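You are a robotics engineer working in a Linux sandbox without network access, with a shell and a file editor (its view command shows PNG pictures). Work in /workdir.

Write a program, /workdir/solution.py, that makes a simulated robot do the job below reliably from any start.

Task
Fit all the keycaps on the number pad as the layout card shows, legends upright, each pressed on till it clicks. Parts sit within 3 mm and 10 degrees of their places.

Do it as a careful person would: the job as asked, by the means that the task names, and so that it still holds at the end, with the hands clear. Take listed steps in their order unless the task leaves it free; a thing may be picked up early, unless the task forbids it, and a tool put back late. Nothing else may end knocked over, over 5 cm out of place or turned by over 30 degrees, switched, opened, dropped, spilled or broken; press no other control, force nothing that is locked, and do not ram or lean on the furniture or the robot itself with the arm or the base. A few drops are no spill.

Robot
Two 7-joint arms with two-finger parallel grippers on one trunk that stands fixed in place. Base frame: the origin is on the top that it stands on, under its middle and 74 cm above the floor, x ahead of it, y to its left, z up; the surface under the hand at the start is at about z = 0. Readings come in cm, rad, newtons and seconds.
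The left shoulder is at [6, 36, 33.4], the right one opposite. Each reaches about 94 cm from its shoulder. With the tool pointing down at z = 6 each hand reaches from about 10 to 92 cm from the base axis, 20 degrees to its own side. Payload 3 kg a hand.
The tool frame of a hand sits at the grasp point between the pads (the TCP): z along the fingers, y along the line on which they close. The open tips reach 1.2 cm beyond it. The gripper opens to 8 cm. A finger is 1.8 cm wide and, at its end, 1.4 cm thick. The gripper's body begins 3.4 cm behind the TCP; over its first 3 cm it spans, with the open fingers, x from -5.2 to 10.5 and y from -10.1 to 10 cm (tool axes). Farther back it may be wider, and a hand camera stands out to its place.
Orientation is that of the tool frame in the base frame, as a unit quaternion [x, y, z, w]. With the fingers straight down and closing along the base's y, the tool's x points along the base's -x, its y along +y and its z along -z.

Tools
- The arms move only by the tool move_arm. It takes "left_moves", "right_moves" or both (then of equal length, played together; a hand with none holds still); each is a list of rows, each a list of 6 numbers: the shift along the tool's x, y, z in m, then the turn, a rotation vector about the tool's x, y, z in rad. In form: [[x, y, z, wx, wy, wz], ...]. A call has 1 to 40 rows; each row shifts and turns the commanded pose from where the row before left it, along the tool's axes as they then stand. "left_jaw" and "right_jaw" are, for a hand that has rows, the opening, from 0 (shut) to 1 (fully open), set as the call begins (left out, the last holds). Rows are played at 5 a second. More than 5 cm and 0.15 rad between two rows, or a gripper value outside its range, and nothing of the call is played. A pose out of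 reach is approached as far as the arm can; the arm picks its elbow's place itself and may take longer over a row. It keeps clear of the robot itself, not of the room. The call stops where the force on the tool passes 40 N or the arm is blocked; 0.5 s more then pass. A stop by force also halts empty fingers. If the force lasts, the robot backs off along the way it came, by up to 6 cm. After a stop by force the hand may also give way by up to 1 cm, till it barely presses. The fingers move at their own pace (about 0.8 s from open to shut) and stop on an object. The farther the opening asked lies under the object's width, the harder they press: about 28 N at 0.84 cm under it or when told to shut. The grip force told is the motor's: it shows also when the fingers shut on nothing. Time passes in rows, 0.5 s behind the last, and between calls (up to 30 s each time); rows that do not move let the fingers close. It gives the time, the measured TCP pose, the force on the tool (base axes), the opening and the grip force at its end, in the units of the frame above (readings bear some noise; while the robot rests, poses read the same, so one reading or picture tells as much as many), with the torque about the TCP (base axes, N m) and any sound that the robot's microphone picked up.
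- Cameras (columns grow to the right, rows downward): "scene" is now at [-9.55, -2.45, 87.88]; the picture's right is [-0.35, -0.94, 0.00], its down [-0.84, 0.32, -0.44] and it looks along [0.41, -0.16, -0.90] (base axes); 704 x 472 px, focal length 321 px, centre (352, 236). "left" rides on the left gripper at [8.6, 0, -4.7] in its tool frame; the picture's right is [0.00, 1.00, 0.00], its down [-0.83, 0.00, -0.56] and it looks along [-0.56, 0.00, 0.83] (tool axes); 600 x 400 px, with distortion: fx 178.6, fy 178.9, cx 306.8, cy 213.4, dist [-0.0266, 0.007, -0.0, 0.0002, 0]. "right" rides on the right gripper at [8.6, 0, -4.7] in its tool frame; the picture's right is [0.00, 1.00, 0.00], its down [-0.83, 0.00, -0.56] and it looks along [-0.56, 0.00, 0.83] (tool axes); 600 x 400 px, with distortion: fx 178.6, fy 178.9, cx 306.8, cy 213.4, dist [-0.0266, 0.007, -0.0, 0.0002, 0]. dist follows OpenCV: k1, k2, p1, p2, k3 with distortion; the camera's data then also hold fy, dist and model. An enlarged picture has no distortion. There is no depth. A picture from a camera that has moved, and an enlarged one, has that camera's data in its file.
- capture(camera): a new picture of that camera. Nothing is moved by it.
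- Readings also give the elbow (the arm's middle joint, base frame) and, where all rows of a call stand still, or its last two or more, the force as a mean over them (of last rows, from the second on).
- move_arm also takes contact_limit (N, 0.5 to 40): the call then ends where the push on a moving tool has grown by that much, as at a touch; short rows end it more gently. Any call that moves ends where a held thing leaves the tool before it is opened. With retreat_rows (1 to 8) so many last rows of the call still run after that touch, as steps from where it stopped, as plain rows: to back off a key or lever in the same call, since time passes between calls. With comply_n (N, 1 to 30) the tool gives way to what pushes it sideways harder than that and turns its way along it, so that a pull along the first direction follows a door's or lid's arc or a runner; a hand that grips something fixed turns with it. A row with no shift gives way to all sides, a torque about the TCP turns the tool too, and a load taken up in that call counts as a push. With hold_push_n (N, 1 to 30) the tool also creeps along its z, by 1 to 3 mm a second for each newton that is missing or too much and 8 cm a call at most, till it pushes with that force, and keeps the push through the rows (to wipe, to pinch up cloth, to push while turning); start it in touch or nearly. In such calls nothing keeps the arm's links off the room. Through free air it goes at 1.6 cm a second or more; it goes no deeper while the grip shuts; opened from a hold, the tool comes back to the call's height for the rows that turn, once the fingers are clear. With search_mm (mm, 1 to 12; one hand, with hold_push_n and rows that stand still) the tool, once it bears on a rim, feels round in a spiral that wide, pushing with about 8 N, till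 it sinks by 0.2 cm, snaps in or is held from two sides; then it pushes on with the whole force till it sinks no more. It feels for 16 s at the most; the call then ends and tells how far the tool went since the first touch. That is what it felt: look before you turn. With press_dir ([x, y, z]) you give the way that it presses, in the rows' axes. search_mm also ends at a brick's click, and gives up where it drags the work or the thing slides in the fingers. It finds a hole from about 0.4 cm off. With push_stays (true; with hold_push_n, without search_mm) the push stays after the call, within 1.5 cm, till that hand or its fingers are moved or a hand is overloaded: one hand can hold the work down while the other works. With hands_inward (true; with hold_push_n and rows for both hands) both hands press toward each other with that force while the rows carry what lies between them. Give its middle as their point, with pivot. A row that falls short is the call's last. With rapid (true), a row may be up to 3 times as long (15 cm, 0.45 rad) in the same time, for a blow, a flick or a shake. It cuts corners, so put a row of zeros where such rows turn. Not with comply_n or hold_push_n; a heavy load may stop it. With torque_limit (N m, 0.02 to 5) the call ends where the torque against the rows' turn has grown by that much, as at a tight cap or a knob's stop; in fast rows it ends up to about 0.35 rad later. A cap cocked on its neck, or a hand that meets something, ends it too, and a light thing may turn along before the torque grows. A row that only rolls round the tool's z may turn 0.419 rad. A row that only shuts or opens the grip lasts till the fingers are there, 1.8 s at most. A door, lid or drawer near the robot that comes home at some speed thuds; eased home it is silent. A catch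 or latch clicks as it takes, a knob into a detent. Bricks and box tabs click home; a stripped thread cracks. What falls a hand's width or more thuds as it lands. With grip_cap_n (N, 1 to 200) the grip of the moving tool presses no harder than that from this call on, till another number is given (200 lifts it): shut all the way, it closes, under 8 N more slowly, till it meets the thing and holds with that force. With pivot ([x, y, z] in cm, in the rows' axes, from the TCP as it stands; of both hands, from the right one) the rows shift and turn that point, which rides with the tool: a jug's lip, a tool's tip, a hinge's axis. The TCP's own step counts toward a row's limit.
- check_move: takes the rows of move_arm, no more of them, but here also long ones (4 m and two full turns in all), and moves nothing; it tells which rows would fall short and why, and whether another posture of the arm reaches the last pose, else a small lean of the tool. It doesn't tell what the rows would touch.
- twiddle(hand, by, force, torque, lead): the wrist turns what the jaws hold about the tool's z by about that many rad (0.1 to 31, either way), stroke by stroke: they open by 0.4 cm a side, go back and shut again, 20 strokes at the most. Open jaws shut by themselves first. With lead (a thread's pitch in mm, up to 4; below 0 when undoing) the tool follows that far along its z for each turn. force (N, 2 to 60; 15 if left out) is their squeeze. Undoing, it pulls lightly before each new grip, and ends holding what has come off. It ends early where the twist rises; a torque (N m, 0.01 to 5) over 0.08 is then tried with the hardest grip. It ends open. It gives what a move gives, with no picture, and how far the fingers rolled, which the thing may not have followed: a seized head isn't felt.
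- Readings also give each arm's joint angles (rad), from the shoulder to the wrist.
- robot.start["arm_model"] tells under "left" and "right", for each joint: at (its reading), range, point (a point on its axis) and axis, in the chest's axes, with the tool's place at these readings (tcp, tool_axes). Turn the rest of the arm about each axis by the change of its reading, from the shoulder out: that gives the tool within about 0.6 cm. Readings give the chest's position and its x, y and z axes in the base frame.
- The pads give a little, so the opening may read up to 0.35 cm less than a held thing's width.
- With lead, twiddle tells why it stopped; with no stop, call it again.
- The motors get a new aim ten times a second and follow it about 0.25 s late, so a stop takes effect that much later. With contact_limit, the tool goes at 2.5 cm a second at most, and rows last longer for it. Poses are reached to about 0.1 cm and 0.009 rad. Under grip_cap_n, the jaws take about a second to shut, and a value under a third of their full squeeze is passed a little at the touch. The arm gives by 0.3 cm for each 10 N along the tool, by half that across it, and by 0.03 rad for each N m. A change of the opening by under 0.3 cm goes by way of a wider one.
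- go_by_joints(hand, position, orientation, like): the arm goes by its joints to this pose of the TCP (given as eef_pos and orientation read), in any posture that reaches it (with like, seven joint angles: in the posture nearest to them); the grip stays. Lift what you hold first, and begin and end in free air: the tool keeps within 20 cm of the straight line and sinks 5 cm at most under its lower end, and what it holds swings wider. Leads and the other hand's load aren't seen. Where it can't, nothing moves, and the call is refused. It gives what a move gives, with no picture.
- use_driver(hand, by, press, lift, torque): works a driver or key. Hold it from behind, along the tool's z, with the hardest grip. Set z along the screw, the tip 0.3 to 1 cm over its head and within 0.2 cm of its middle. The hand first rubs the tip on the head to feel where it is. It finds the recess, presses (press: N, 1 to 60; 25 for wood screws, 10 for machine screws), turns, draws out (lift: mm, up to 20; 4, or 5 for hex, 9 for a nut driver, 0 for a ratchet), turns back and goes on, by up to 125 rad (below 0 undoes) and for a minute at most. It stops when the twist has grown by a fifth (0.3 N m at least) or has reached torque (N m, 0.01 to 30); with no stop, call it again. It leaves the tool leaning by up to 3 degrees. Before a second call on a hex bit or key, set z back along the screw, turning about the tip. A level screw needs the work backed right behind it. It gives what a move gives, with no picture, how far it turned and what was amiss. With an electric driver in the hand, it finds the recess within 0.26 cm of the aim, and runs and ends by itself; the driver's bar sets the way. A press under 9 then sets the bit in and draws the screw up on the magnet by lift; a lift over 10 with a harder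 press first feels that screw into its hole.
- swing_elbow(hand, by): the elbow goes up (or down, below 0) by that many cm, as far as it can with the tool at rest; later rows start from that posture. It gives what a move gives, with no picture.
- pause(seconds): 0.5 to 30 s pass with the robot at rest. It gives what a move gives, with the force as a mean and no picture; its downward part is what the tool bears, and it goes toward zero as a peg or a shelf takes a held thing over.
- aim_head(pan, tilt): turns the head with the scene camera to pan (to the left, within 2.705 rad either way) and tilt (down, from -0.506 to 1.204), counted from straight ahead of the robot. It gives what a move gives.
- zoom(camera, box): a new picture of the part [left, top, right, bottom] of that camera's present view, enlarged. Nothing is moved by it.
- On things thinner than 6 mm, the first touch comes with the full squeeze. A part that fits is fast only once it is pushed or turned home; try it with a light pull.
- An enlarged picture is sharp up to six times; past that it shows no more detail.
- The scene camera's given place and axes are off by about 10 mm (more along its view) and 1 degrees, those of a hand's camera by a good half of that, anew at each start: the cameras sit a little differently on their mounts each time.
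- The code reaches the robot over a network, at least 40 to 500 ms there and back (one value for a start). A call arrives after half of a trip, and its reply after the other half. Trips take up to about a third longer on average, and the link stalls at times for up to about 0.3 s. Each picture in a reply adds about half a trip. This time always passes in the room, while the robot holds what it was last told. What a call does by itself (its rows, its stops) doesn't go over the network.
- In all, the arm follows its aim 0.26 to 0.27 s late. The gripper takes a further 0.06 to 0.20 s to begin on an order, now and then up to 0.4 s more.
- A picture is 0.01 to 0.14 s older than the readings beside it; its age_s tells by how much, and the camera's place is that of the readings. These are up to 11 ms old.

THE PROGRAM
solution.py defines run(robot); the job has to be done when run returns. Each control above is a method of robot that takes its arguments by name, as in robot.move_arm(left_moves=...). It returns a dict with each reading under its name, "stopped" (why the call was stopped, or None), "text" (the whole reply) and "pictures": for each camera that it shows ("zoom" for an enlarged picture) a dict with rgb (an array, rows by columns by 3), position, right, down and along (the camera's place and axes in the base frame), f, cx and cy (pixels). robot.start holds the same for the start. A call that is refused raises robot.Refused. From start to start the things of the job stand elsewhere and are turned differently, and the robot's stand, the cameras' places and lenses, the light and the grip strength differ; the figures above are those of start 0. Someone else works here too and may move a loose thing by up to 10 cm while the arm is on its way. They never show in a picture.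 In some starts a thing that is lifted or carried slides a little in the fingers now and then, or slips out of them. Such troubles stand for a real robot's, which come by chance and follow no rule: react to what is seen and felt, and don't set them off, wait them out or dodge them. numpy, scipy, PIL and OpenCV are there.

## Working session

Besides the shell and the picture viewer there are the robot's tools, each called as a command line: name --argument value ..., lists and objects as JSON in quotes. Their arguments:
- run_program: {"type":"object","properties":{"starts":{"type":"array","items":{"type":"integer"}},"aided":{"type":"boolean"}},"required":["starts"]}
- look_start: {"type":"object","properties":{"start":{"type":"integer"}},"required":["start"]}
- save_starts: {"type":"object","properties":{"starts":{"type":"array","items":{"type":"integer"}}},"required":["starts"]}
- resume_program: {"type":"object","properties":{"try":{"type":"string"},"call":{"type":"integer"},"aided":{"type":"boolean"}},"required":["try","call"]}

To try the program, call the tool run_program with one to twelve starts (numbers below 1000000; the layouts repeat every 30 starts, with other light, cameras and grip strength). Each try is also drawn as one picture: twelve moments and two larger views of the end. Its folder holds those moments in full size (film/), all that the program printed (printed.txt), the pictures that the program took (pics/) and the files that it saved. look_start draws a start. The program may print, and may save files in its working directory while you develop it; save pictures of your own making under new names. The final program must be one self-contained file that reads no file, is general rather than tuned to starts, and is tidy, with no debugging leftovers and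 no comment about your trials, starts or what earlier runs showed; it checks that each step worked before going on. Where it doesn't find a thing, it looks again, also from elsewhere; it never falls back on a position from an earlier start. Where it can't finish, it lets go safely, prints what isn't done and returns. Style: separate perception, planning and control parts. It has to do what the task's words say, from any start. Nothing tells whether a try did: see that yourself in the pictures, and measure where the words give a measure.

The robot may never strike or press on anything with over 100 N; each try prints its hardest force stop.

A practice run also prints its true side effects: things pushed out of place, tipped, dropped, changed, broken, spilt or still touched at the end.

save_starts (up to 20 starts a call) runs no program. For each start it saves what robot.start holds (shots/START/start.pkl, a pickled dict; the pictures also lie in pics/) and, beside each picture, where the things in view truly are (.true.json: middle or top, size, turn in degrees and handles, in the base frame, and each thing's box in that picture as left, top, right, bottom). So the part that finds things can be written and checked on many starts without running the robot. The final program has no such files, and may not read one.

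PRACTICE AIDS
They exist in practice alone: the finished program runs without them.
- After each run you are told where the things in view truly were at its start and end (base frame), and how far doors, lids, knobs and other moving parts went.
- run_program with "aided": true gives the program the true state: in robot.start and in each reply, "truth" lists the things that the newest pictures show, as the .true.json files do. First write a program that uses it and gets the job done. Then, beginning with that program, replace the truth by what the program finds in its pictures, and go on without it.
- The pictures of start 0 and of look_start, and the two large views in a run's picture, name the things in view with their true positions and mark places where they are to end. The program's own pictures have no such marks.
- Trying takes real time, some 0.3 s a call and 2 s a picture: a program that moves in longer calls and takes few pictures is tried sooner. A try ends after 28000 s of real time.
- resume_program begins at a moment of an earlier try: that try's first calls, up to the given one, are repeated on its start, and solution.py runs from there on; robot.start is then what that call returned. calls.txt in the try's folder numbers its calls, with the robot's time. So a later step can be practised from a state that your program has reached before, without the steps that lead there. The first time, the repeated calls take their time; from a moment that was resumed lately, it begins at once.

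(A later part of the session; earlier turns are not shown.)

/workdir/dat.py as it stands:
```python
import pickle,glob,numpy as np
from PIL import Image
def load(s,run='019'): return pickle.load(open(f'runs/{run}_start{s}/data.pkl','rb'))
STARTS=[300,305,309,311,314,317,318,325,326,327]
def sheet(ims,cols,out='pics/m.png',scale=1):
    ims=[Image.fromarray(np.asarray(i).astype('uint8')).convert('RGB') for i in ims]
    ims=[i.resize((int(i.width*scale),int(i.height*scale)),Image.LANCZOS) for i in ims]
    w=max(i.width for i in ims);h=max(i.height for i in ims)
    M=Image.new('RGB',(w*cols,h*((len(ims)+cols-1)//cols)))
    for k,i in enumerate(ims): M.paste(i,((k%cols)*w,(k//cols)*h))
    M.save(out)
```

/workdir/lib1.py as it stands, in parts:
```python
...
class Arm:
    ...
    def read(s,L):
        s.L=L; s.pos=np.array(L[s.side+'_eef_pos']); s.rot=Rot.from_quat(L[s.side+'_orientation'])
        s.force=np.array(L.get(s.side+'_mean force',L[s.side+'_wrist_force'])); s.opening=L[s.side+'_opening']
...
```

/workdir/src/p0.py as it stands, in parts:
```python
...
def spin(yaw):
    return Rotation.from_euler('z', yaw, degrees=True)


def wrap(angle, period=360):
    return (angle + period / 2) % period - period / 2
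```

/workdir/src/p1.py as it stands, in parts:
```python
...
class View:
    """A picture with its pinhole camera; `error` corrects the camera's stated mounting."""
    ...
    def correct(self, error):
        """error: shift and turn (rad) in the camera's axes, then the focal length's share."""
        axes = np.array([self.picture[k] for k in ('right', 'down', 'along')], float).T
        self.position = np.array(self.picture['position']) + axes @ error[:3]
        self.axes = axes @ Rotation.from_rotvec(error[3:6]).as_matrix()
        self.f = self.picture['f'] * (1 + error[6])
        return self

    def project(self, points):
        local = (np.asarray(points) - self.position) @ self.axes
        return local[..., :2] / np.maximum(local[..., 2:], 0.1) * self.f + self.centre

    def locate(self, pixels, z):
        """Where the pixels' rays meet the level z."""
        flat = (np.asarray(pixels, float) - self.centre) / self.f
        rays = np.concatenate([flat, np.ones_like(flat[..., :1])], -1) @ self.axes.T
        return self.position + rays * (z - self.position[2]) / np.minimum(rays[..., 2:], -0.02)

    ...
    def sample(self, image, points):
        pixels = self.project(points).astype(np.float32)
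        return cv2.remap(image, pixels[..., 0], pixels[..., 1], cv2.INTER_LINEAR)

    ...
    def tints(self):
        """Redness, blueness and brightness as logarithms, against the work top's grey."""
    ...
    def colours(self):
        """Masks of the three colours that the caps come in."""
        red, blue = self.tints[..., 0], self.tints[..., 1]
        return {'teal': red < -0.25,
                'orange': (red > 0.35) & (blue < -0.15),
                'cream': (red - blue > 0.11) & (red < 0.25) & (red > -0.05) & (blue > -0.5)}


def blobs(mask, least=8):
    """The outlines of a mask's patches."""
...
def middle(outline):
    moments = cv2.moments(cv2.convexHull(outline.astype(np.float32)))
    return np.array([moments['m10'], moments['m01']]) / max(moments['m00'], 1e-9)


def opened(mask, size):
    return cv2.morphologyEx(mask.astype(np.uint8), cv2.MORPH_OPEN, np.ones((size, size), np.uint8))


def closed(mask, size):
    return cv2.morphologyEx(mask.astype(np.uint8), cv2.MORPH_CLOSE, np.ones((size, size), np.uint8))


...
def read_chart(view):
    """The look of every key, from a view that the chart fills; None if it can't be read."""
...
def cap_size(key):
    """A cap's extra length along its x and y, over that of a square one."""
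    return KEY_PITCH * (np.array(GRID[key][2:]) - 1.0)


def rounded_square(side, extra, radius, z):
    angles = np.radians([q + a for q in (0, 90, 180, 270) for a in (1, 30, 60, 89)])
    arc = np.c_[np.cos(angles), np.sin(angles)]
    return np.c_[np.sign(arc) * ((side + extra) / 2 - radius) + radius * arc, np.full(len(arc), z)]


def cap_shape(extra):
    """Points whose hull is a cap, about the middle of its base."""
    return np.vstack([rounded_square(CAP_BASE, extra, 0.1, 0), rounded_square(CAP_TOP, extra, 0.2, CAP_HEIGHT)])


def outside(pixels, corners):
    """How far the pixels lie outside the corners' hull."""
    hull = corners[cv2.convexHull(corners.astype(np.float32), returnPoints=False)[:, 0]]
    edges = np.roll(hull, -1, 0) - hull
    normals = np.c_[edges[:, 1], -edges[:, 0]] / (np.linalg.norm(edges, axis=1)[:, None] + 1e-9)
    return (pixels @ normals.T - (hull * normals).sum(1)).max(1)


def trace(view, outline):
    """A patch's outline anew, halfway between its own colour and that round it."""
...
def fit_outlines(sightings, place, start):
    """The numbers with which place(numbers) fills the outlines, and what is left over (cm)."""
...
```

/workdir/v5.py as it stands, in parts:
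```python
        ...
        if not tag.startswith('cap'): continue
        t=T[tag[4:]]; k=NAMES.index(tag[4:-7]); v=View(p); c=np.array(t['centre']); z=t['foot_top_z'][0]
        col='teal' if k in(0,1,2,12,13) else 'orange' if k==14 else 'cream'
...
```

View /workdir/pics/m.png

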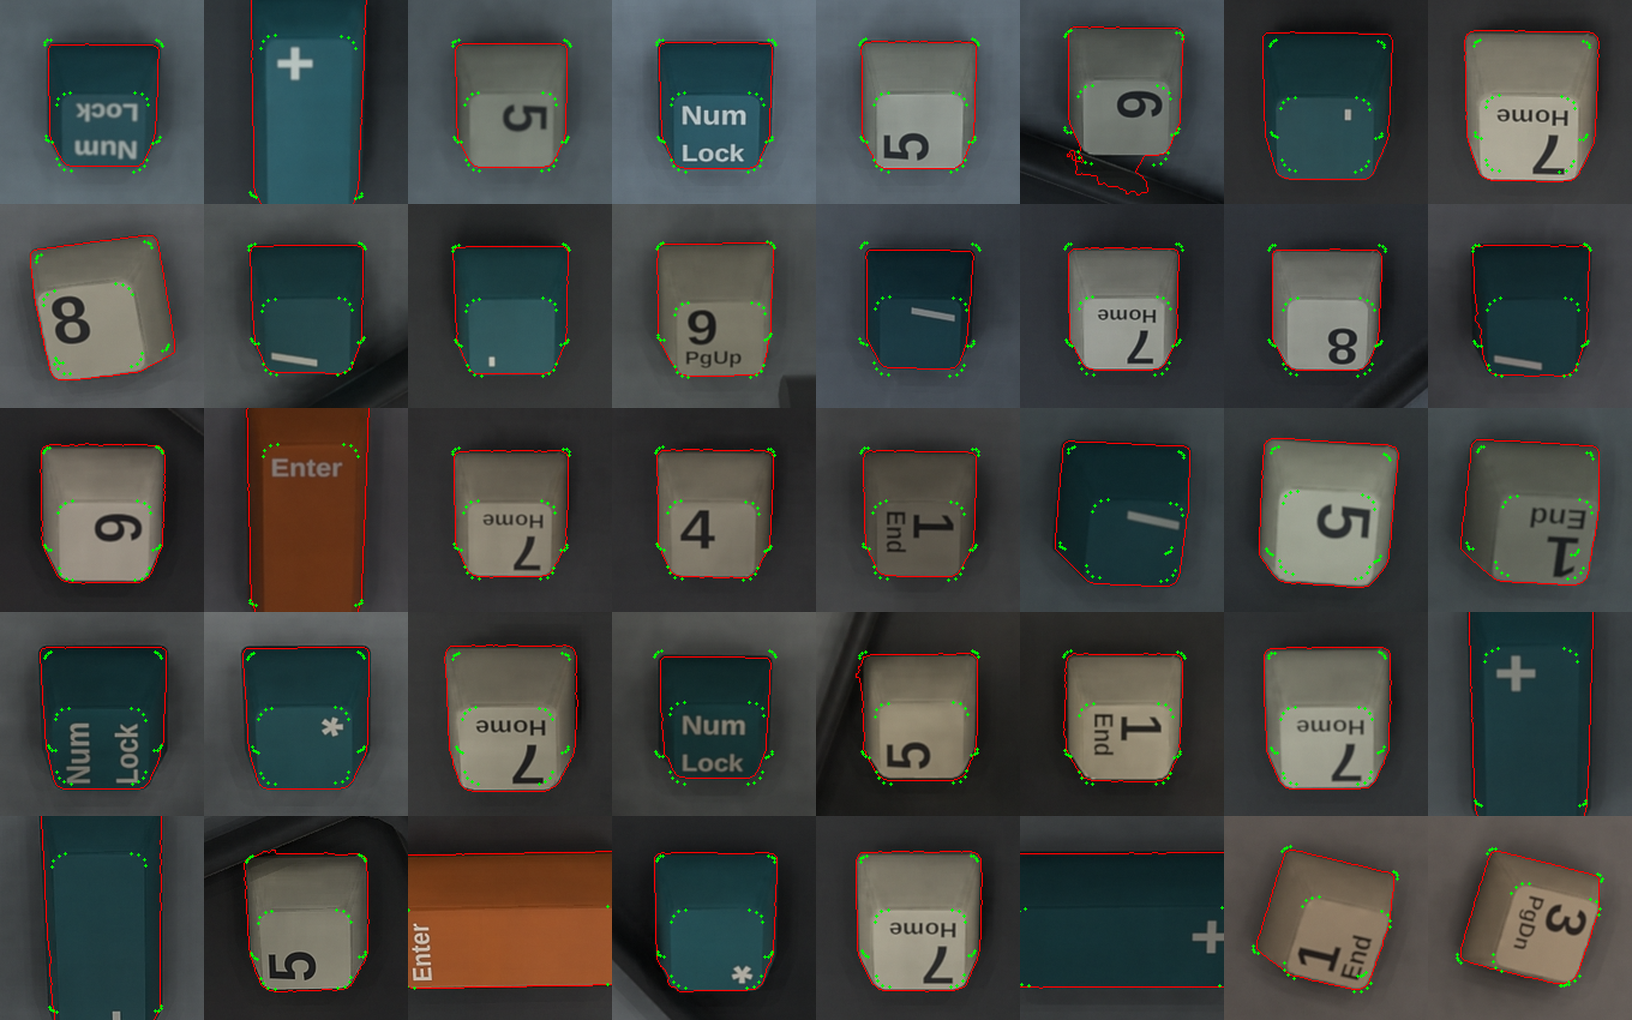

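```bash
cd /workdir; cat > src/p1b.py <<'E'

# ---- the number pad ------------------------------------------------------------------

STEM_LEVEL, SEATED_TOP = 2.35, 3.4


@dataclass
class Pad:
    x: float
    y: float
    yaw: float

    def place(self, local, z):
        local = np.asarray(local, float)
        return spin(self.yaw).apply(np.insert(local, 2, z, -1)) + [self.x, self.y, 0]


def stem_mask(view):
    return (view.tints[..., 0] > 0.4) & (view.tints[..., 1] > -0.22)


def find_pad(views, covers, area):
    """The pad's rough pose in an area (x0, x1, y0, y1); covers: the colours of the caps on it."""
    cell = 0.2
    xs, ys = np.arange(area[0] - 6, area[1] + 6, cell), np.arange(area[2] - 6, area[3] + 6, cell)
    ground = np.dstack(np.meshgrid(xs, ys, [0.0], indexing='ij'))
    maps = {}
    for view in views:
        for colour, mask in dict(view.colours(), stem=stem_mask(view)).items():
            level = STEM_LEVEL if colour == 'stem' else SEATED_TOP
            seen = view.sample(mask.astype(np.float32), ground + [0, 0, level])
            maps[colour] = np.maximum(maps.get(colour, 0), seen)
    for colour in maps:
        maps[colour] = cv2.GaussianBlur(maps[colour], (0, 0), 1.2 if colour == 'stem' else 2.5)
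    maps['stem'] = np.minimum(2.2 * maps['stem'], 1.2)
    edge = int(6 / cell)
    best = 0, None
    for yaw in range(-180, 180, 3):
        shifts = np.round(Pad(0, 0, yaw).place(KEY_XY, 0)[:, :2] / cell).astype(int) + edge
        score = sum(maps[covers.get(key, 'stem')][i:len(xs) - 2 * edge + i, j:len(ys) - 2 * edge + j]
                    for key, (i, j) in enumerate(shifts))
        i, j = np.unravel_index(score.argmax(), score.shape)
        if score[i, j] > best[0]:
            best = score[i, j], Pad(xs[i + edge], ys[j + edge], yaw)
    return best


def see_stems(view, pad, keys, reach=0.7):
    """The pixels of those keys' bare stems that lie near where the pad would have them."""
    scale = view.scale(pad.place([0, 0], STEM_LEVEL))
    found = [o for o in blobs(closed(stem_mask(view), max(1, int(0.12 * scale))), 0.2 * scale ** 2)
             if cv2.contourArea(o) < 0.9 * scale ** 2]
    if not found:
        return {}
    pixels = np.array([middle(o) for o in found])
    places = view.locate(pixels, STEM_LEVEL)
    seen = {}
    for key in keys:
        gaps = np.linalg.norm(places - pad.place(KEY_XY[key], STEM_LEVEL), axis=1)
        if gaps.min() < reach:
            seen[key] = pixels[gaps.argmin()]
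    return seen


def calibrate(sightings, pad, level=STEM_LEVEL):
    """A hand camera's mounting error and the pad's pose, from stems seen from several sides."""
    spread = np.array([1.0] * 3 + [0.02] * 3 + [0.0002])

    def misfit(numbers):
        trial = Pad(*(numbers[7:10] + [pad.x, pad.y, pad.yaw]))
        gaps = [view.correct(numbers[:7]).locate(list(stems.values()), level)
                - trial.place(KEY_XY[list(stems)], level) for view, stems in sightings]
        return np.r_[np.vstack(gaps)[:, :2].ravel(), 0.02 * numbers[:7] / spread]

    fit = least_squares(misfit, np.zeros(10), loss='soft_l1', f_scale=0.03, x_scale='jac')
    return fit.x[:7], Pad(*(fit.x[7:] + [pad.x, pad.y, pad.yaw])), np.median(np.abs(misfit(fit.x)))

E
python3 - <<'E'
s=open('/workdir/src/p1b.py').read()
s=s.replace("ground = np.dstack(np.meshgrid(xs, ys, [0.0], indexing='ij'))","ground = np.dstack([*np.meshgrid(xs, ys, indexing='ij'), np.zeros((len(xs), len(ys)))])")
open('/workdir/src/p1b.py','w').write(s)
E
cat > dev.py <<'E'
from dat import *
exec(''.join(open(f'src/{n}.py').read() for n in('p0','p1','p1b')))
NAMES=['num lock','slash','star','seven','eight','nine','four','five','six','one','two','three','minus','plus','enter','zero','dot']
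E
cat > v6.py <<'E'
from dev import *
import time
CAL={}
for s in STARTS:
    D,T=load(s); t0=time.time(); t=T['number pad']
    sc,pad=find_pad([View(d[2]) for d in D[1:13]],{},(5,48,-35,35)); tp=np.array(t['centre'])+spin(t['yaw']).apply([0,-.4,0])
    print(s,round(sc,1),np.round([pad.x-tp[0],pad.y-tp[1],wrap(pad.yaw-t['yaw'])],2),round(time.time()-t0,1))
    P=[i for i,d in enumerate(D) if d[0]=='pad']
    for h,I in(('left',P[:5]),('right',P[5:])):
        S=[];scs=[]
        for i in I:
            v=View(D[i][2]); sc,p=find_pad([v],{},(pad.x-4,pad.x+4,pad.y-4,pad.y+4)); S.append((v,see_stems(v,p,KEYS))); scs.append((round(float(sc)),len(S[-1][1])))
        e,p,r=calibrate(S,p); CAL[s,h]=e,p
        print('  ',h,scs,e[:3].round(2),np.degrees(e[3:6]).round(2),np.round([p.x-tp[0],p.y-tp[1],wrap(p.yaw-t['yaw'])],3),round(r,3),round(time.time()-t0,1))
pickle.dump({k:(e,(p.x,p.y,p.yaw)) for k,(e,p) in CAL.items()},open('cal.pkl','wb'))
E
python3 v6.py
```

```text
300 19.4 [ 0.8  -1.45  2.  ] 1.5
   left [(16, 14), (16, 11), (16, 13), (17, 11), (16, 17)] [-0.28  0.12 -0.76] [0.54 1.06 0.07] [-0.013  0.048  0.379] 0.009 2.2
   right [(19, 17), (18, 15), (18, 17), (18, 15), (18, 17)] [-0.25  0.01 -0.44] [ 0.18 -0.09 -0.09] [-0.076 -0.082  0.47 ] 0.004 2.9
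305 20.1 [-0.2   0.42  0.  ] 1.3
   left [(15, 17), (14, 16), (12, 17), (12, 17), (16, 17)] [ 0.12 -0.66  1.39] [ 0.2   0.04 -1.53] [-0.015  0.043  0.453] 0.008 1.9
   right [(19, 17), (20, 17), (19, 17), (17, 15), (18, 17)] [-0.06 -0.31 -0.37] [0.81 0.54 0.2 ] [ 0.046  0.049 -0.038] 0.009 2.6
309 19.9 [ 1.4 -0.1  0. ] 1.4
   left [(14, 17), (14, 13), (12, 14), (14, 13), (14, 17)] [-0.18 -0.25 -1.32] [ 0.14 -0.65 -0.54] [ 0.028 -0.03  -0.052] 0.01 2.1
   right [(18, 17), (19, 17), (18, 17), (18, 16), (18, 17)] [-0.19  0.    0.21] [-0.34 -0.47  0.5 ] [-0.046  0.093 -0.388] 0.007 2.8
311 17.8 [1.  0.7 0. ] 1.4
   left [(17, 17), (17, 13), (15, 16), (17, 15), (16, 14)] [ 0.34 -0.11 -0.69] [ 0.09  0.21 -0.58] [ 0.013 -0.037 -0.178] 0.009 2.0
   right [(15, 17), (15, 17), (14, 17), (14, 17), (15, 17)] [ 0.4  -0.09  1.33] [ 0.2  -0.13 -0.11] [-0.021  0.102 -0.085] 0.007 2.7
314 18.9 [-1.8  1.1  0. ] 1.2
   left [(17, 17), (15, 17), (16, 17), (16, 16), (16, 17)] [ 0.47 -0.25  1.1 ] [0.27 0.48 0.39] [ 0.009 -0.     0.023] 0.006 1.5
   right [(15, 17), (14, 13), (16, 15), (14, 11), (16, 15)] [-0.39  0.41 -0.71] [-0.1   0.12 -0.26] [-0.101 -0.101  0.273] 0.007 2.0
317 19.1 [-0.8  3.1  0. ] 1.3
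   left [(19, 17), (19, 17), (19, 17), (18, 15), (19, 17)] [ 0.16 -0.1   0.65] [ 0.37 -0.21  0.17] [-0.028 -0.009  0.003] 0.005 1.8
   right [(19, 17), (20, 17), (19, 17), (19, 17), (18, 17)] [ 0.47 -0.08  0.01] [ 0.51 -0.15  0.41] [ 0.095 -0.017  0.088] 0.006 2.4
318 19.2 [ 0.13 -0.1  -1.  ] 1.4
   left [(18, 17), (19, 17), (19, 17), (18, 15), (18, 17)] [-0.19  0.03  0.49] [ 0.48 -0.65  0.37] [ 0.021 -0.061  0.232] 0.006 1.8
   right [(17, 17), (16, 15), (16, 15), (16, 11), (18, 17)] [-0.36  0.73 -0.53] [0.17 0.4  0.27] [-0.033  0.076 -0.062] 0.006 2.3
325 18.2 [-0.1  2.5  0. ] 1.6
   left [(13, 15), (16, 13), (13, 15), (17, 15), (14, 17)] [-0.22 -0.29 -1.27] [ 0.16  0.76 -0.36] [-0.029 -0.051  0.47 ] 0.008 2.2
   right [(18, 17), (18, 17), (19, 17), (19, 17), (19, 17)] [-0.   -0.4   0.45] [ 0.62  0.27 -1.38] [-0.005 -0.027  1.237] 0.011 2.7
326 18.7 [-0.09 -1.01 -2.  ] 1.0
   left [(19, 17), (19, 17), (19, 17), (19, 15), (19, 17)] [-0.05 -0.03  0.35] [ 0.05 -0.14 -0.1 ] [-0.019 -0.011 -0.171] 0.003 1.5
   right [(17, 17), (17, 14), (16, 17), (17, 14), (18, 17)] [-0.09  0.55 -0.11] [-0.74  0.26  0.23] [ 0.137 -0.022 -0.211] 0.006 2.1
327 19.7 [-0.4 -0.3  0. ] 1.0
   left [(17, 17), (17, 13), (17, 14), (17, 13), (17, 17)] [-0.12 -0.35 -0.77] [-0.24 -0.15 -0.09] [ 0.005  0.01  -0.313] 0.019 1.5
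   right [(17, 17), (17, 13), (17, 16), (18, 13), (17, 17)] [ 0.77  0.06 -0.54] [ 0.27 -0.76 -1.28] [-0.006 -0.118  0.726] 0.015 2.1
```

```bash
cd /workdir; cat > v7.py <<'E'
from dev import *
import sys
res={}
ims=[]
for s in STARTS:
    D,T=load(s); t=T['number pad']; tp=np.array(t['centre'])+spin(t['yaw']).apply([0,-.4,0]); pad=Pad(tp[0],tp[1],t['yaw'])
    P=[i for i,d in enumerate(D) if d[0]=='pad']
    for h,I,J in(('left',P[:5],range(P[4]+1,P[5])),('right',P[5:],range(P[9]+1,len(D)))):
        S=[]
        for i in I:
            v=View(D[i][2]); sc,p=find_pad([v],{},(pad.x-4,pad.x+4,pad.y-4,pad.y+4)); S.append((v,see_stems(v,p,KEYS)))
            if s in(300,327) and h=='left':
                im=v.rgb.copy(); im[stem_mask(v)]=(0,255,0)
                for u in S[-1][1].values(): cv2.circle(im,tuple(u.round().astype(int)),2,(0,0,255),-1)
                ims.append(im)
        e,p,r=calibrate(S,p)
        print(s,h,'per view',[np.round((v.locate(list(st.values()),STEM_LEVEL)-p.place(KEY_XY[list(st)],STEM_LEVEL)).mean(0)[:2]*10,2).tolist() for v,st in S])
        for j in J:
            tag,_,pic=D[j]; t2=T[tag[4:]]; k=NAMES.index(tag[4:-7]); v=View(pic,e); c=np.array(t2['centre']); z=t2['foot_top_z'][0]
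            col='teal' if k in(0,1,2,12,13) else 'orange' if k==14 else 'cream'
            B=[o for o in blobs(opened(v.colours()[col],3),500)]
            o=min(B,key=lambda o:np.linalg.norm(middle(o)-v.project(c))); o,own,gr=trace(v,o); Sh=cap_shape(cap_size(k))
            q,er,g=fit_outlines([(v,o)],lambda q:spin(q[2]).apply(Sh)+[q[0],q[1],z],np.r_[v.locate(middle(o),z+.5)[:2],t2['yaw']+8])
            d=np.r_[q[:2]-c[:2],0]; r=v.axes[:,0]; fw=np.cross([0,0,1],r)
            res.setdefault(h,[]).append([d@fw,d@r,d[0],d[1],q[2]-t2['yaw'],er,g])
for h,r in res.items(): r=np.array(r); print(h,'toward cam, right, x, y, yaw, err, grow',np.median(r,0).round(3),r.std(0).round(3))
sheet(ims,4,scale=.7)
E
python3 v7.py
```

```text
300 left per view [[-0.21, -0.02], [0.13, 0.11], [-0.12, 0.04], [0.08, 0.03], [0.11, -0.1]]
300 right per view [[0.04, -0.03], [-0.03, 0.01], [0.01, 0.04], [0.0, -0.04], [-0.02, 0.02]]
305 left per view [[0.05, 0.03], [0.07, -0.05], [-0.07, -0.05], [0.03, -0.14], [-0.04, 0.28]]
305 right per view [[-0.06, -0.07], [-0.05, -0.05], [0.04, 0.31], [0.06, -0.29], [-0.0, 0.08]]
309 left per view [[0.06, -0.12], [0.0, 0.01], [-0.13, 0.11], [-0.04, -0.18], [0.07, 0.17]]
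309 right per view [[-0.06, -0.04], [0.01, -0.06], [-0.06, 0.1], [0.08, -0.11], [0.05, 0.1]]
311 left per view [[-0.02, -0.07], [0.08, -0.02], [-0.09, 0.23], [-0.04, -0.19], [0.1, 0.06]]
311 right per view [[-0.04, 0.02], [-0.03, -0.08], [-0.06, 0.1], [0.07, -0.13], [0.06, 0.1]]
314 left per view [[-0.12, -0.02], [0.06, 0.05], [-0.05, 0.02], [0.04, 0.01], [0.08, -0.07]]
314 right per view [[-0.05, -0.04], [-0.0, -0.05], [-0.0, 0.1], [0.08, -0.17], [0.0, 0.12]]
317 left per view [[-0.04, 0.06], [0.04, -0.01], [-0.06, 0.02], [0.04, -0.01], [0.03, -0.06]]
317 right per view [[0.06, -0.11], [-0.03, 0.05], [0.07, 0.03], [0.0, -0.05], [-0.11, 0.07]]
318 left per view [[-0.13, -0.04], [0.06, 0.06], [-0.06, 0.01], [0.03, 0.0], [0.11, -0.03]]
318 right per view [[-0.0, -0.1], [-0.02, 0.03], [0.05, 0.07], [0.01, -0.12], [-0.03, 0.09]]
325 left per view [[-0.01, -0.09], [0.03, 0.04], [-0.05, -0.06], [0.0, -0.08], [0.03, 0.18]]
325 right per view [[0.31, -0.1], [-0.07, 0.12], [-0.03, 0.11], [-0.02, 0.05], [-0.11, -0.2]]
326 left per view [[-0.0, 0.02], [0.0, 0.0], [-0.01, -0.02], [0.02, 0.02], [-0.01, -0.02]]
326 right per view [[-0.01, -0.13], [-0.0, 0.03], [0.08, 0.05], [0.03, -0.1], [-0.1, 0.13]]
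327 left per view [[-0.29, -0.23], [0.14, 0.23], [-0.26, 0.11], [0.06, -0.06], [0.41, -0.01]]
327 right per view [[-0.15, -0.22], [0.08, 0.05], [0.26, 0.05], [0.01, -0.16], [-0.12, 0.3]]
left toward cam, right, x, y, yaw, err, grow [-0.043 -0.015 -0.007 -0.045 -0.063  0.008  0.002] [0.046 0.035 0.047 0.044 0.419 0.001 0.016]
right toward cam, right, x, y, yaw, err, grow [-0.087  0.029 -0.002  0.067  0.175  0.007 -0.002] [0.091 0.08  0.096 0.08  0.652 0.018 0.02 ]
```

View /workdir/pics/m.png

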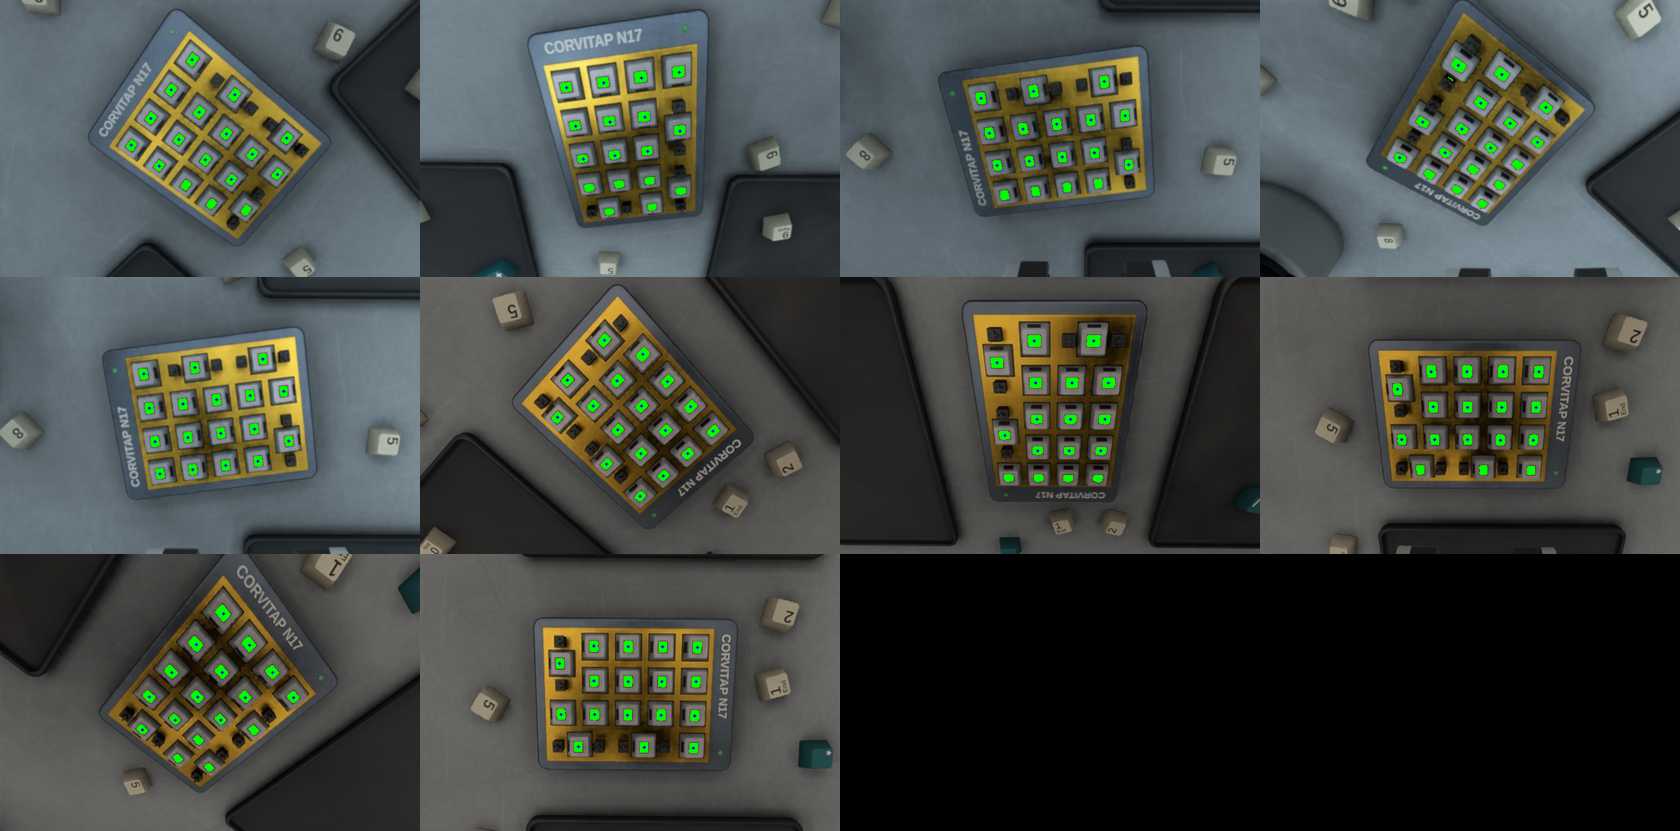

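```bash
cd /workdir; python3 - <<'E'
s=open('/workdir/src/p1b.py').read()
old=s[s.index("    found = [o for o in blobs(closed(stem_mask"):s.index("    if not found:")]
s=s.replace(old,"""    found = [o for o in blobs(closed(stem_mask(view), max(1, int(0.12 * scale))))
             if 0.22 < area(view, o, STEM_LEVEL) < 0.8]
""")
s=s.replace("def stem_mask","""def area(view, outline, z):
    return cv2.contourArea(view.locate(cv2.convexHull(outline)[:, 0], z)[:, :2].astype(np.float32))


def stem_mask""").replace("def find_pad(views, covers, area)","def find_pad(views, covers, region)").replace("area[","region[")
open('/workdir/src/p1b.py','w').write(s)
E
cat > v8.py <<'E'
from dev import *
import os
if not os.path.exists('sight.pkl'):
  A={}
  for s in STARTS:
    D,T=load(s); t=T['number pad']; tp=np.array(t['centre'])+spin(t['yaw']).apply([0,-.4,0]); pad=Pad(tp[0],tp[1],t['yaw'])
    P=[i for i,d in enumerate(D) if d[0]=='pad']
    for h,I in(('left',P[:5]),('right',P[5:])):
        S=[]
        for i in I:
            v=View(D[i][2]); sc,p=find_pad([v],{},(pad.x-4,pad.x+4,pad.y-4,pad.y+4)); S.append((dict(v.picture,rgb=np.zeros((2,2,3))),see_stems(v,p,KEYS)))
        A[s,h]=S,(pad.x,pad.y,pad.yaw)
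  pickle.dump(A,open('sight.pkl','wb'))
A=pickle.load(open('sight.pkl','rb'))
for fs,level,freec in((.0002,2.35,0),(.05,2.35,0),(.05,2.35,1),(.0002,2.35,1),(.0002,2.2,0),(.0002,2.5,0)):
  out=[]
  for (s,h),(S,tp) in A.items():
    V=[(View(p),st) for p,st in S]
    spread=np.array([1.0]*3+[.02]*3+[fs])
    def mis(n):
        tr=Pad(*(n[7:10]+tp)); g=[]
        for v,st in V:
            v.correct(n[:7]); g.append(v.locate(np.array(list(st.values()))+freec*n[10:12]*v.f/180,level)-tr.place(KEY_XY[list(st)],level))
        return np.r_[np.vstack(g)[:,:2].ravel(),.02*n[:7]/spread,.002*n[10:12]]
    f=least_squares(mis,np.zeros(12),loss='soft_l1',f_scale=.03,x_scale='jac')
    out.append([np.sqrt(np.mean(mis(f.x)**2))*10,*f.x[7:9]*10,f.x[9],f.x[6]*100,*f.x[10:12]])
  out=np.array(out); print(fs,level,freec,'rms,dx,dy,dyaw,f%,cx,cy')
  for k in(0,1): print('   ',out[k::2].mean(0).round(2),out[k::2].std(0).round(2))
  if fs>.01 : print(out.round(2))
E
python3 v8.py
```

```text
0.0002 2.35 0 rms,dx,dy,dyaw,f%,cx,cy
    [ 0.13 -0.03 -0.08  0.12  0.    0.    0.  ] [0.05 0.19 0.35 0.26 0.   0.   0.  ]
    [ 0.12  0.03 -0.07  0.23 -0.    0.    0.  ] [0.05 0.71 0.78 0.53 0.   0.   0.  ]
0.05 2.35 0 rms,dx,dy,dyaw,f%,cx,cy
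    [ 0.12 -0.03 -0.06  0.15  0.1   0.    0.  ] [0.05 0.19 0.4  0.31 0.52 0.   0.  ]
    [ 0.12  0.03 -0.07  0.24 -0.29  0.    0.  ] [0.05 0.71 0.78 0.53 0.39 0.   0.  ]
[[ 0.14 -0.13  0.52  0.48 -0.06  0.    0.  ]
 [ 0.06 -0.76 -0.82  0.47 -0.2   0.    0.  ]
 [ 0.13 -0.16  0.72  0.76  1.51  0.    0.  ]
 [ 0.19  0.49  0.55  0.05 -0.5   0.    0.  ]
 [ 0.14  0.27 -0.29 -0.11 -0.25  0.    0.  ]
 [ 0.09 -0.46  0.92 -0.38 -0.55  0.    0.  ]
 [ 0.14  0.13 -0.36 -0.19 -0.14  0.    0.  ]
 [ 0.1  -0.21  1.01 -0.07 -0.95  0.    0.  ]
 [ 0.08  0.08  0.    0.02 -0.25  0.    0.  ]
 [ 0.1  -1.01 -1.03  0.29 -0.55  0.    0.  ]
 [ 0.07 -0.28 -0.07 -0.04 -0.33  0.    0.  ]
 [ 0.09  0.95 -0.18  0.09 -0.63  0.    0.  ]
 [ 0.08  0.2  -0.61  0.22  0.38  0.    0.  ]
 [ 0.08 -0.31  0.75 -0.04 -0.02  0.    0.  ]
 [ 0.17 -0.28 -0.48  0.49  0.22  0.    0.  ]
 [ 0.17  0.25 -0.44  1.57  0.15  0.    0.  ]
 [ 0.04 -0.18 -0.09 -0.21 -0.23  0.    0.  ]
 [ 0.09  1.38 -0.22 -0.21  0.39  0.    0.  ]
 [ 0.23  0.06  0.1   0.1   0.18  0.    0.  ]
 [ 0.22 -0.   -1.2   0.6  -0.03  0.    0.  ]]
0.05 2.35 1 rms,dx,dy,dyaw,f%,cx,cy
    [ 0.12 -0.02 -0.06  0.15  0.17  0.12 -0.16] [0.05 0.19 0.4  0.31 0.47 0.34 0.65]
    [ 0.11  0.02 -0.06  0.21 -0.18  0.51 -0.22] [0.05 0.71 0.78 0.5  0.62 0.87 1.25]
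[[ 0.13 -0.13  0.53  0.48  0.38 -0.32 -1.13]
 [ 0.06 -0.77 -0.82  0.46 -0.04  0.65 -0.47]
 [ 0.13 -0.14  0.7   0.72  1.3   0.54  0.3 ]
 [ 0.17  0.46  0.52 -0.07 -1.67  2.56  2.6 ]
 [ 0.14  0.27 -0.29 -0.1  -0.18 -0.29 -0.2 ]
 [ 0.09 -0.46  0.92 -0.39 -0.42  0.19 -0.3 ]
 [ 0.14  0.13 -0.36 -0.19 -0.32 -0.29  0.33]
 [ 0.1  -0.21  1.01 -0.08 -0.37  0.28 -1.33]
 [ 0.08  0.08  0.01  0.    0.1   0.45 -0.75]
 [ 0.09 -1.   -1.03  0.27  0.17  0.58 -1.46]
 [ 0.07 -0.28 -0.07 -0.03 -0.12 -0.15 -0.47]
 [ 0.09  0.96 -0.18  0.08 -0.34  0.34 -0.66]
 [ 0.08  0.2  -0.61  0.22  0.25  0.13  0.31]
 [ 0.08 -0.33  0.75 -0.07  0.28  0.75 -0.58]
 [ 0.17 -0.27 -0.5   0.51 -0.15  0.44  1.1 ]
 [ 0.16  0.16 -0.33  1.44 -0.49  1.05  1.68]
 [ 0.04 -0.17 -0.09 -0.22 -0.16  0.11 -0.2 ]
 [ 0.09  1.41 -0.25 -0.18  0.78 -0.49 -1.09]
 [ 0.23  0.07  0.1   0.09  0.64  0.56 -0.91]
 [ 0.21 -0.01 -1.21  0.64  0.26 -0.82 -0.54]]
0.0002 2.35 1 rms,dx,dy,dyaw,f%,cx,cy
    [ 0.12 -0.02 -0.07  0.14  0.    0.11  0.03] [0.05 0.19 0.39 0.29 0.   0.3  0.78]
    [ 0.11  0.02 -0.07  0.2  -0.    0.47 -0.41] [0.05 0.71 0.77 0.5  0.   0.87 0.86]
0.0002 2.2 0 rms,dx,dy,dyaw,f%,cx,cy
    [ 0.21  0.01  0.05 -0.11  0.    0.    0.  ] [0.06 0.18 0.31 0.17 0.   0.   0.  ]
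    [ 0.13  0.09 -0.22  0.43  0.    0.    0.  ] [0.05 0.72 0.83 0.61 0.   0.   0.  ]
0.0002 2.5 0 rms,dx,dy,dyaw,f%,cx,cy
    [ 0.14 -0.06 -0.23  0.35 -0.    0.    0.  ] [0.04 0.21 0.44 0.42 0.   0.   0.  ]
    [ 0.21 -0.04  0.09 -0.   -0.    0.    0.  ] [0.04 0.7  0.75 0.5  0.   0.   0.  ]
```

```bash
cd /workdir; cat > v8.py <<'E'
from dev import *
A=pickle.load(open('sight.pkl','rb'))
for tilt in(0,1):
  out=[]
  for (s,h),(S,tp) in A.items():
    V=[(View(p),st) for p,st in S]
    spread=np.array([1.0]*3+[.02]*3+[.0002])
    def mis(n):
        tr=Pad(*(n[7:10]+tp)); g=[]
        for v,st in V:
            v.correct(n[:7]); 
            if tilt: v.axes=Rotation.from_rotvec([n[11],n[12],0]).as_matrix()@v.axes; c=np.r_[tp[:2],2.35]; v.position=c+Rotation.from_rotvec([n[11],n[12],0]).apply(v.position-c)
            g.append(v.locate(np.array(list(st.values())),2.35+n[10])-tr.place(KEY_XY[list(st)],2.35))
        return np.r_[np.vstack(g)[:,:2].ravel(),.02*n[:7]/spread,.02*n[10:13]]
    f=least_squares(mis,np.zeros(13),loss='soft_l1',f_scale=.03,x_scale='jac')
    out.append([np.sqrt(np.mean(mis(f.x)**2))*10,*f.x[7:9]*10,f.x[9],f.x[10]*10,*np.degrees(f.x[11:13])])
  out=np.array(out); print('rms,dx,dy,dyaw,dz,tilts')
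  for k in(0,1): print('   ',out[k::2].mean(0).round(2),out[k::2].std(0).round(2))
  print(out.round(2))
E
python3 v8.py
```

```text
rms,dx,dy,dyaw,dz,tilts
    [ 0.11 -0.04 -0.12  0.2   0.57  0.    0.  ] [0.05 0.19 0.41 0.35 0.59 0.   0.  ]
    [ 0.1   0.06 -0.11  0.29 -0.67  0.    0.  ] [0.05 0.71 0.78 0.49 0.41 0.   0.  ]
[[ 0.13 -0.14  0.49  0.53  0.15  0.    0.  ]
 [ 0.06 -0.75 -0.87  0.56 -0.33  0.    0.  ]
 [ 0.11 -0.21  0.59  0.78  1.14  0.    0.  ]
 [ 0.16  0.58  0.55  0.22 -1.11  0.    0.  ]
 [ 0.09  0.24 -0.39 -0.06  1.38  0.    0.  ]
 [ 0.07 -0.44  0.86 -0.36 -0.86  0.    0.  ]
 [ 0.09  0.11 -0.46 -0.14  1.43  0.    0.  ]
 [ 0.08 -0.18  0.94 -0.05 -1.02  0.    0.  ]
 [ 0.08  0.08  0.01  0.02 -0.08  0.    0.  ]
 [ 0.06 -0.96 -1.11  0.29 -1.01  0.    0.  ]
 [ 0.07 -0.28 -0.07 -0.04 -0.06  0.    0.  ]
 [ 0.08  0.97 -0.21  0.09 -0.46  0.    0.  ]
 [ 0.08  0.2  -0.63  0.25  0.14  0.    0.  ]
 [ 0.06 -0.31  0.68  0.12 -0.71  0.    0.  ]
 [ 0.15 -0.3  -0.71  0.76  0.89  0.    0.  ]
 [ 0.17  0.24 -0.37  1.49  0.31  0.    0.  ]
 [ 0.04 -0.18 -0.08 -0.22 -0.11  0.    0.  ]
 [ 0.08  1.42 -0.33 -0.06 -0.52  0.    0.  ]
 [ 0.22  0.05  0.04  0.1   0.8   0.    0.  ]
 [ 0.2   0.02 -1.27  0.62 -1.    0.    0.  ]]
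rms,dx,dy,dyaw,dz,tilts
    [ 0.1  -0.04 -0.12  0.2   0.56 -0.02 -0.03] [0.05 0.19 0.42 0.36 0.61 0.21 0.2 ]
    [ 0.09  0.05 -0.11  0.28 -0.69  0.11  0.14] [0.04 0.72 0.77 0.46 0.49 0.17 0.46]
[[ 0.13 -0.14  0.5   0.52  0.14  0.02  0.08]
 [ 0.05 -0.75 -0.84  0.54 -0.28  0.23 -0.1 ]
 [ 0.1  -0.17  0.61  0.79  1.05 -0.16  0.29]
 [ 0.12  0.68  0.44  0.17 -1.37 -0.05  0.79]
 [ 0.09  0.24 -0.4  -0.05  1.41 -0.08 -0.13]
 [ 0.07 -0.44  0.86 -0.36 -0.86 -0.    0.01]
 [ 0.08  0.11 -0.47 -0.15  1.51 -0.37 -0.15]
 [ 0.07 -0.2   0.95 -0.05 -0.98  0.2   0.12]
 [ 0.08  0.07  0.01  0.01 -0.09 -0.01  0.12]
 [ 0.06 -0.97 -1.09  0.29 -1.01  0.28  0.1 ]
 [ 0.07 -0.27 -0.08 -0.03 -0.04 -0.03 -0.1 ]
 [ 0.08  0.96 -0.2   0.09 -0.44  0.1   0.05]
 [ 0.08  0.2  -0.61  0.24  0.08  0.19 -0.  ]
 [ 0.06 -0.3   0.67  0.11 -0.74 -0.12 -0.12]
 [ 0.14 -0.34 -0.7   0.79  0.85  0.43 -0.49]
 [ 0.14  0.15 -0.25  1.35  0.43  0.37 -0.7 ]
 [ 0.04 -0.18 -0.09 -0.21 -0.11 -0.01 -0.02]
 [ 0.08  1.42 -0.35 -0.03 -0.53 -0.11  0.15]
 [ 0.22  0.05  0.03  0.1   0.83 -0.22  0.07]
 [ 0.18 -0.08 -1.28  0.68 -1.08  0.26  1.06]]
```

```bash
cd /workdir; cat > v7.py <<'E'
from dev import *
A=pickle.load(open('sight.pkl','rb')); CAL={}
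for s in STARTS:
    D,T=load(s)
    P=[i for i,d in enumerate(D) if d[0]=='pad']
    for h,J in(('left',range(P[4]+1,P[5])),('right',range(P[9]+1,len(D)))):
        S,tp=A[s,h]; e,p,r=calibrate([(View(a),b) for a,b in S],Pad(*tp)); CAL[s,h]=e
        o2=[]
        for j in J:
            tag,_,pic=D[j]; t2=T[tag[4:]]; k=NAMES.index(tag[4:-7]); v=View(pic,e); c=np.array(t2['centre']); z=t2['foot_top_z'][0]
            col='teal' if k in(0,1,2,12,13) else 'orange' if k==14 else 'cream'
            B=[o for o in blobs(opened(v.colours()[col],3),500)]
            o=min(B,key=lambda o:np.linalg.norm(middle(o)-v.project(c))); o,own,gr=trace(v,o); Sh=cap_shape(cap_size(k))
            q,er,g=fit_outlines([(v,o)],lambda q:spin(q[2]).apply(Sh)+[q[0],q[1],z],np.r_[v.locate(middle(o),z+.5)[:2],t2['yaw']+8])
            o2.append((np.round((q[:2]-c[:2])*10,1).tolist(),int(np.degrees(np.arctan2(*(v.position-c)[1::-1])))))
        print(s,h,np.round([(p.x-tp[0])*10,(p.y-tp[1])*10],1),o2)
pickle.dump(CAL,open('cal.pkl','wb'))
E
python3 v7.py; grep -E "cal|cap" runs/019_start327/log.txt | cut -c1-150
```

```text
300 left [-0.1  0.5] [([-0.2, 0.3], 84), ([-0.1, 0.5], 123), ([-0.2, -0.6], 87)]
300 right [-0.8 -0.8] [([-1.1, -0.1], -95), ([-0.9, -0.8], -92), ([0.8, -0.4], -154)]
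305 left [-0.1  0.4] [([-0.0, 0.2], 78), ([-0.2, 0.3], 95), ([-0.1, 0.1], 127)]
305 right [0.5 0.5] [([0.9, 0.8], -124), ([1.0, 0.8], -97), ([0.9, 0.6], -80)]
309 left [ 0.3 -0.3] [([-0.2, -0.4], 96), ([0.3, -0.4], 97), ([0.8, -0.8], 135)]
309 right [-0.5  0.9] [([-0.7, 1.6], -84), ([-0.0, 0.7], -140), ([-0.1, 1.0], -101)]
311 left [ 0.1 -0.4] [([0.1, -0.7], 95), ([0.4, -0.9], 107), ([1.0, -0.1], 159)]
311 right [-0.2  1. ] [([-0.3, 2.2], -81), ([0.5, 1.5], -154), ([0.4, 2.1], -82)]
314 left [0.1 0. ] [([0.7, -0.8], 143), ([0.3, 0.0], 155), ([-0.1, -0.1], 92)]
314 right [-1. -1.] [([-0.7, -0.8], -120), ([-0.4, -0.4], -157), ([-0.8, -0.5], -112)]
317 left [-0.3 -0.1] [([-0.1, -0.9], 96), ([0.6, -0.1], 103)]
317 right [ 1.  -0.2] [([1.2, 0.6], -78), ([1.3, 0.3], -116), ([1.1, 0.5], -98)]
318 left [ 0.2 -0.6] [([0.2, -1.0], 142), ([-0.1, -1.0], 98), ([0.1, -1.2], 132)]
318 right [-0.3  0.7] [([0.7, 1.0], -115), ([-0.0, 1.3], -62), ([0.0, 1.3], -63)]
325 left [-0.3 -0.5] [([-0.3, -0.7], 151), ([-0.8, 0.0], 97), ([-0.9, -0.1], 82)]
325 right [ 0.3 -0.5] [([-0.6, 1.2], -98), ([-0.6, 1.2], -120), ([-0.8, 1.4], -83)]
326 left [-0.2 -0.1] [([0.7, -0.8], 156), ([-0.5, -0.7], 97), ([0.3, -0.3], 112)]
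326 right [ 1.4 -0.2] [([1.4, 0.2], -116), ([2.4, 0.5], -154), ([1.3, 0.4], -143)]
327 left [0.1 0.1] [([0.0, -0.2], 80), ([0.1, -0.1], 124), ([-0.1, -0.4], 86)]
327 right [-0.  -1.2] [([-1.6, -0.6], -106), ([-0.4, 0.7], -151), ([-0.9, 0.0], -127)]
left cal [30.6 -9.3 14. ] [ 0.1  0.1 -0. ] [0.855, 0.323, 0.201, 2.147, 0.007, 0.932, 0.265] None
left cal [31.8 -6.5 12. ] [-0.   0.1 -0. ] [0.946, 0.227, 0.075, 2.412, -0.028, 0.503, 1.038] None
left cal [ 27.8 -10.5  10. ] [ 0.1  0.  -0. ] [0.901, 0.401, 0.257, 2.162, -0.281, 0.85, -0.209] None
left cal [25.  -9.3 12. ] [ 0.  0. -0.] [0.696, 0.241, 0.454, 2.428, -0.222, 0.504, -1.023] None
left cal [ 27.8 -10.5  13. ] [ 0.  -0.1  0. ] [0.913, 0.428, 0.286, 2.016, -0.302, 1.148, -0.183] None
left cap [33.9  8.6  6.3] [-0.1 -0.   0. ] [0.646, 0.222, 0.147, 2.615, -0.518, 0.518, -0.49] None
left cap [16.7  5.2  5.9] [ 0.   0.  -0.1] [0.822, 0.148, 0.37, 2.773, 0.007, 0.485, 0.211] None
left cap [ 18.  -16.2   5.9] [-0.1  2.6 -0.5] [1.012, 0.518, 0.333, 2.147, -0.358, 0.787, -0.051] None
right cal [30.6 -3.7 14. ] [-0.1 -0.1 -0.2] [-0.012, 0.101, 0.911, 2.527, -0.065, 0.815, 0.173] None
right cal [31.8 -6.5 12. ] [-0.1 -0.1  0.1] [-0.016, -0.017, 0.876, 2.761, 0.04, 0.389, 0.827] None
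right cal [27.8 -2.5 10. ] [-0.  0.  0.] [0.038, 0.253, 0.946, 2.55, -0.524, 0.742, -0.138] None
right cal [25.  -3.7 12. ] [0.  0.  0.1] [-0.073, -0.112, 1.176, 2.805, 0.265, 0.386, -1.501] None
right cal [27.8 -2.5 13. ] [-0.1  0.1  0. ] [-0.829, -0.387, 1.934, 2.457, 0.188, 0.948, -0.656] None
right cap [33.7  7.8  6.3] [0.1 0.  0. ] [-1.264, -0.721, 2.292, 2.098, 0.59, 0.899, -0.738] None
right cap [16.6  4.7  5.9] [-0.1  0.1  0. ] [-0.867, -0.513, 2.22, 2.443, 0.883, 0.799, 0.019] None
right cap [18.5 -7.5  5.9] [0.  0.  0.1] [-0.782, -0.264, 2.065, 2.789, 0.583, 0.565, -0.291] None
```

```bash
cd /workdir; cat > v9.py <<'E'
from dev import *
CAL=pickle.load(open('cal.pkl','rb')); OB=[]
for s in STARTS:
    D,T=load(s)
    P=[i for i,d in enumerate(D) if d[0]=='pad']
    for h,J in(('left',range(P[4]+1,P[5])),('right',range(P[9]+1,len(D)))):
        for j in J:
            tag,_,pic=D[j]; t2=T[tag[4:]]; k=NAMES.index(tag[4:-7]); v=View(pic,CAL[s,h]); c=np.array(t2['centre']); z=t2['foot_top_z'][0]
            col='teal' if k in(0,1,2,12,13) else 'orange' if k==14 else 'cream'
            B=[o for o in blobs(opened(v.colours()[col],3),500)]
            o=min(B,key=lambda o:np.linalg.norm(middle(o)-v.project(c))); o,own,gr=trace(v,o); Sh=cap_shape(cap_size(k))
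            q,er,g=fit_outlines([(v,o)],lambda q:spin(q[2]).apply(Sh)+[q[0],q[1],z],np.r_[v.locate(middle(o),z+.5)[:2],t2['yaw']+8])
            if er<.015: OB.append((v,o[::4].astype(float),k,z,q,s))
def shape(k,m): return np.vstack([rounded_square(m[0],cap_size(k),m[3],0),rounded_square(m[1],cap_size(k),m[4],m[2])])
m=np.array([1.8,1.3,1.15,.1,.2]); Q=[o[4] for o in OB]
def r1(o,q,m): v,c,k,z=o[:4]; P=spin(q[2]).apply(shape(k,m))+[q[0],q[1],z]; return (outside(c,v.project(P))+.5)/v.scale(P.mean(0))
from scipy.sparse import lil_matrix
N=[len(o[1]) for o in OB]; J=lil_matrix((sum(N),5+3*len(OB))); J[:,:5]=1; a=0
for i,n in enumerate(N): J[a:a+n,5+3*i:8+3*i]=1; a+=n
f=least_squares(lambda x:np.concatenate([r1(o,o[4]+x[5+3*i:8+3*i],m+x[:5]) for i,o in enumerate(OB)]),np.zeros(5+3*len(OB)),jac_sparsity=J,loss='soft_l1',f_scale=.02,x_scale='jac',max_nfev=15)
print(m+f.x[:5],np.abs(f.fun).mean(),f.x[5:].reshape(-1,3).std(0)); m=m+f.x[:5]
ims=[];seen=set()
for i,(v,c,k,z,q,s) in enumerate(OB):
    if k in seen: continue
    seen.add(k); q=q+f.x[5+3*i:8+3*i]; D,T=load(s); cv=View(D[13][2]); H=read_chart(cv)[0]
    u=np.arange(-.8,.8,.01); X,Y=np.meshgrid(u,-u); ex=cap_size(k); X=X-ex[0]/2; Y=Y+ex[1]/2
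    P=spin(q[2]).apply(np.stack([X,Y,0*X+m[2]],-1).reshape(-1,3)).reshape(*X.shape,3)+[q[0],q[1],z]
    ims.append(v.sample(v.rgb,P)); u=np.arange(-.8,.8,.01)*1.4; X,Y=np.meshgrid(u,-u); X=X-ex[0]/2; Y=Y+ex[1]/2
    uv=cv2.perspectiveTransform(np.dstack([X,Y])+KEY_XY[k],H).astype('f4'); ims.append(cv2.remap(cv.rgb,uv[...,0],uv[...,1],cv2.INTER_CUBIC))
sheet(ims,10)
pickle.dump([(v.picture,v.position,v.axes,k,z,q+f.x[5+3*i:8+3*i],s) for i,(v,c,k,z,q,s) in enumerate(OB)],open('ob.pkl','wb'))
E
python3 v9.py
```

```text
[1.8205632  1.34360018 1.11394588 0.12150346 0.19196487] 0.015255107262290752 [0.00207796 0.00437377 0.17281515]
```

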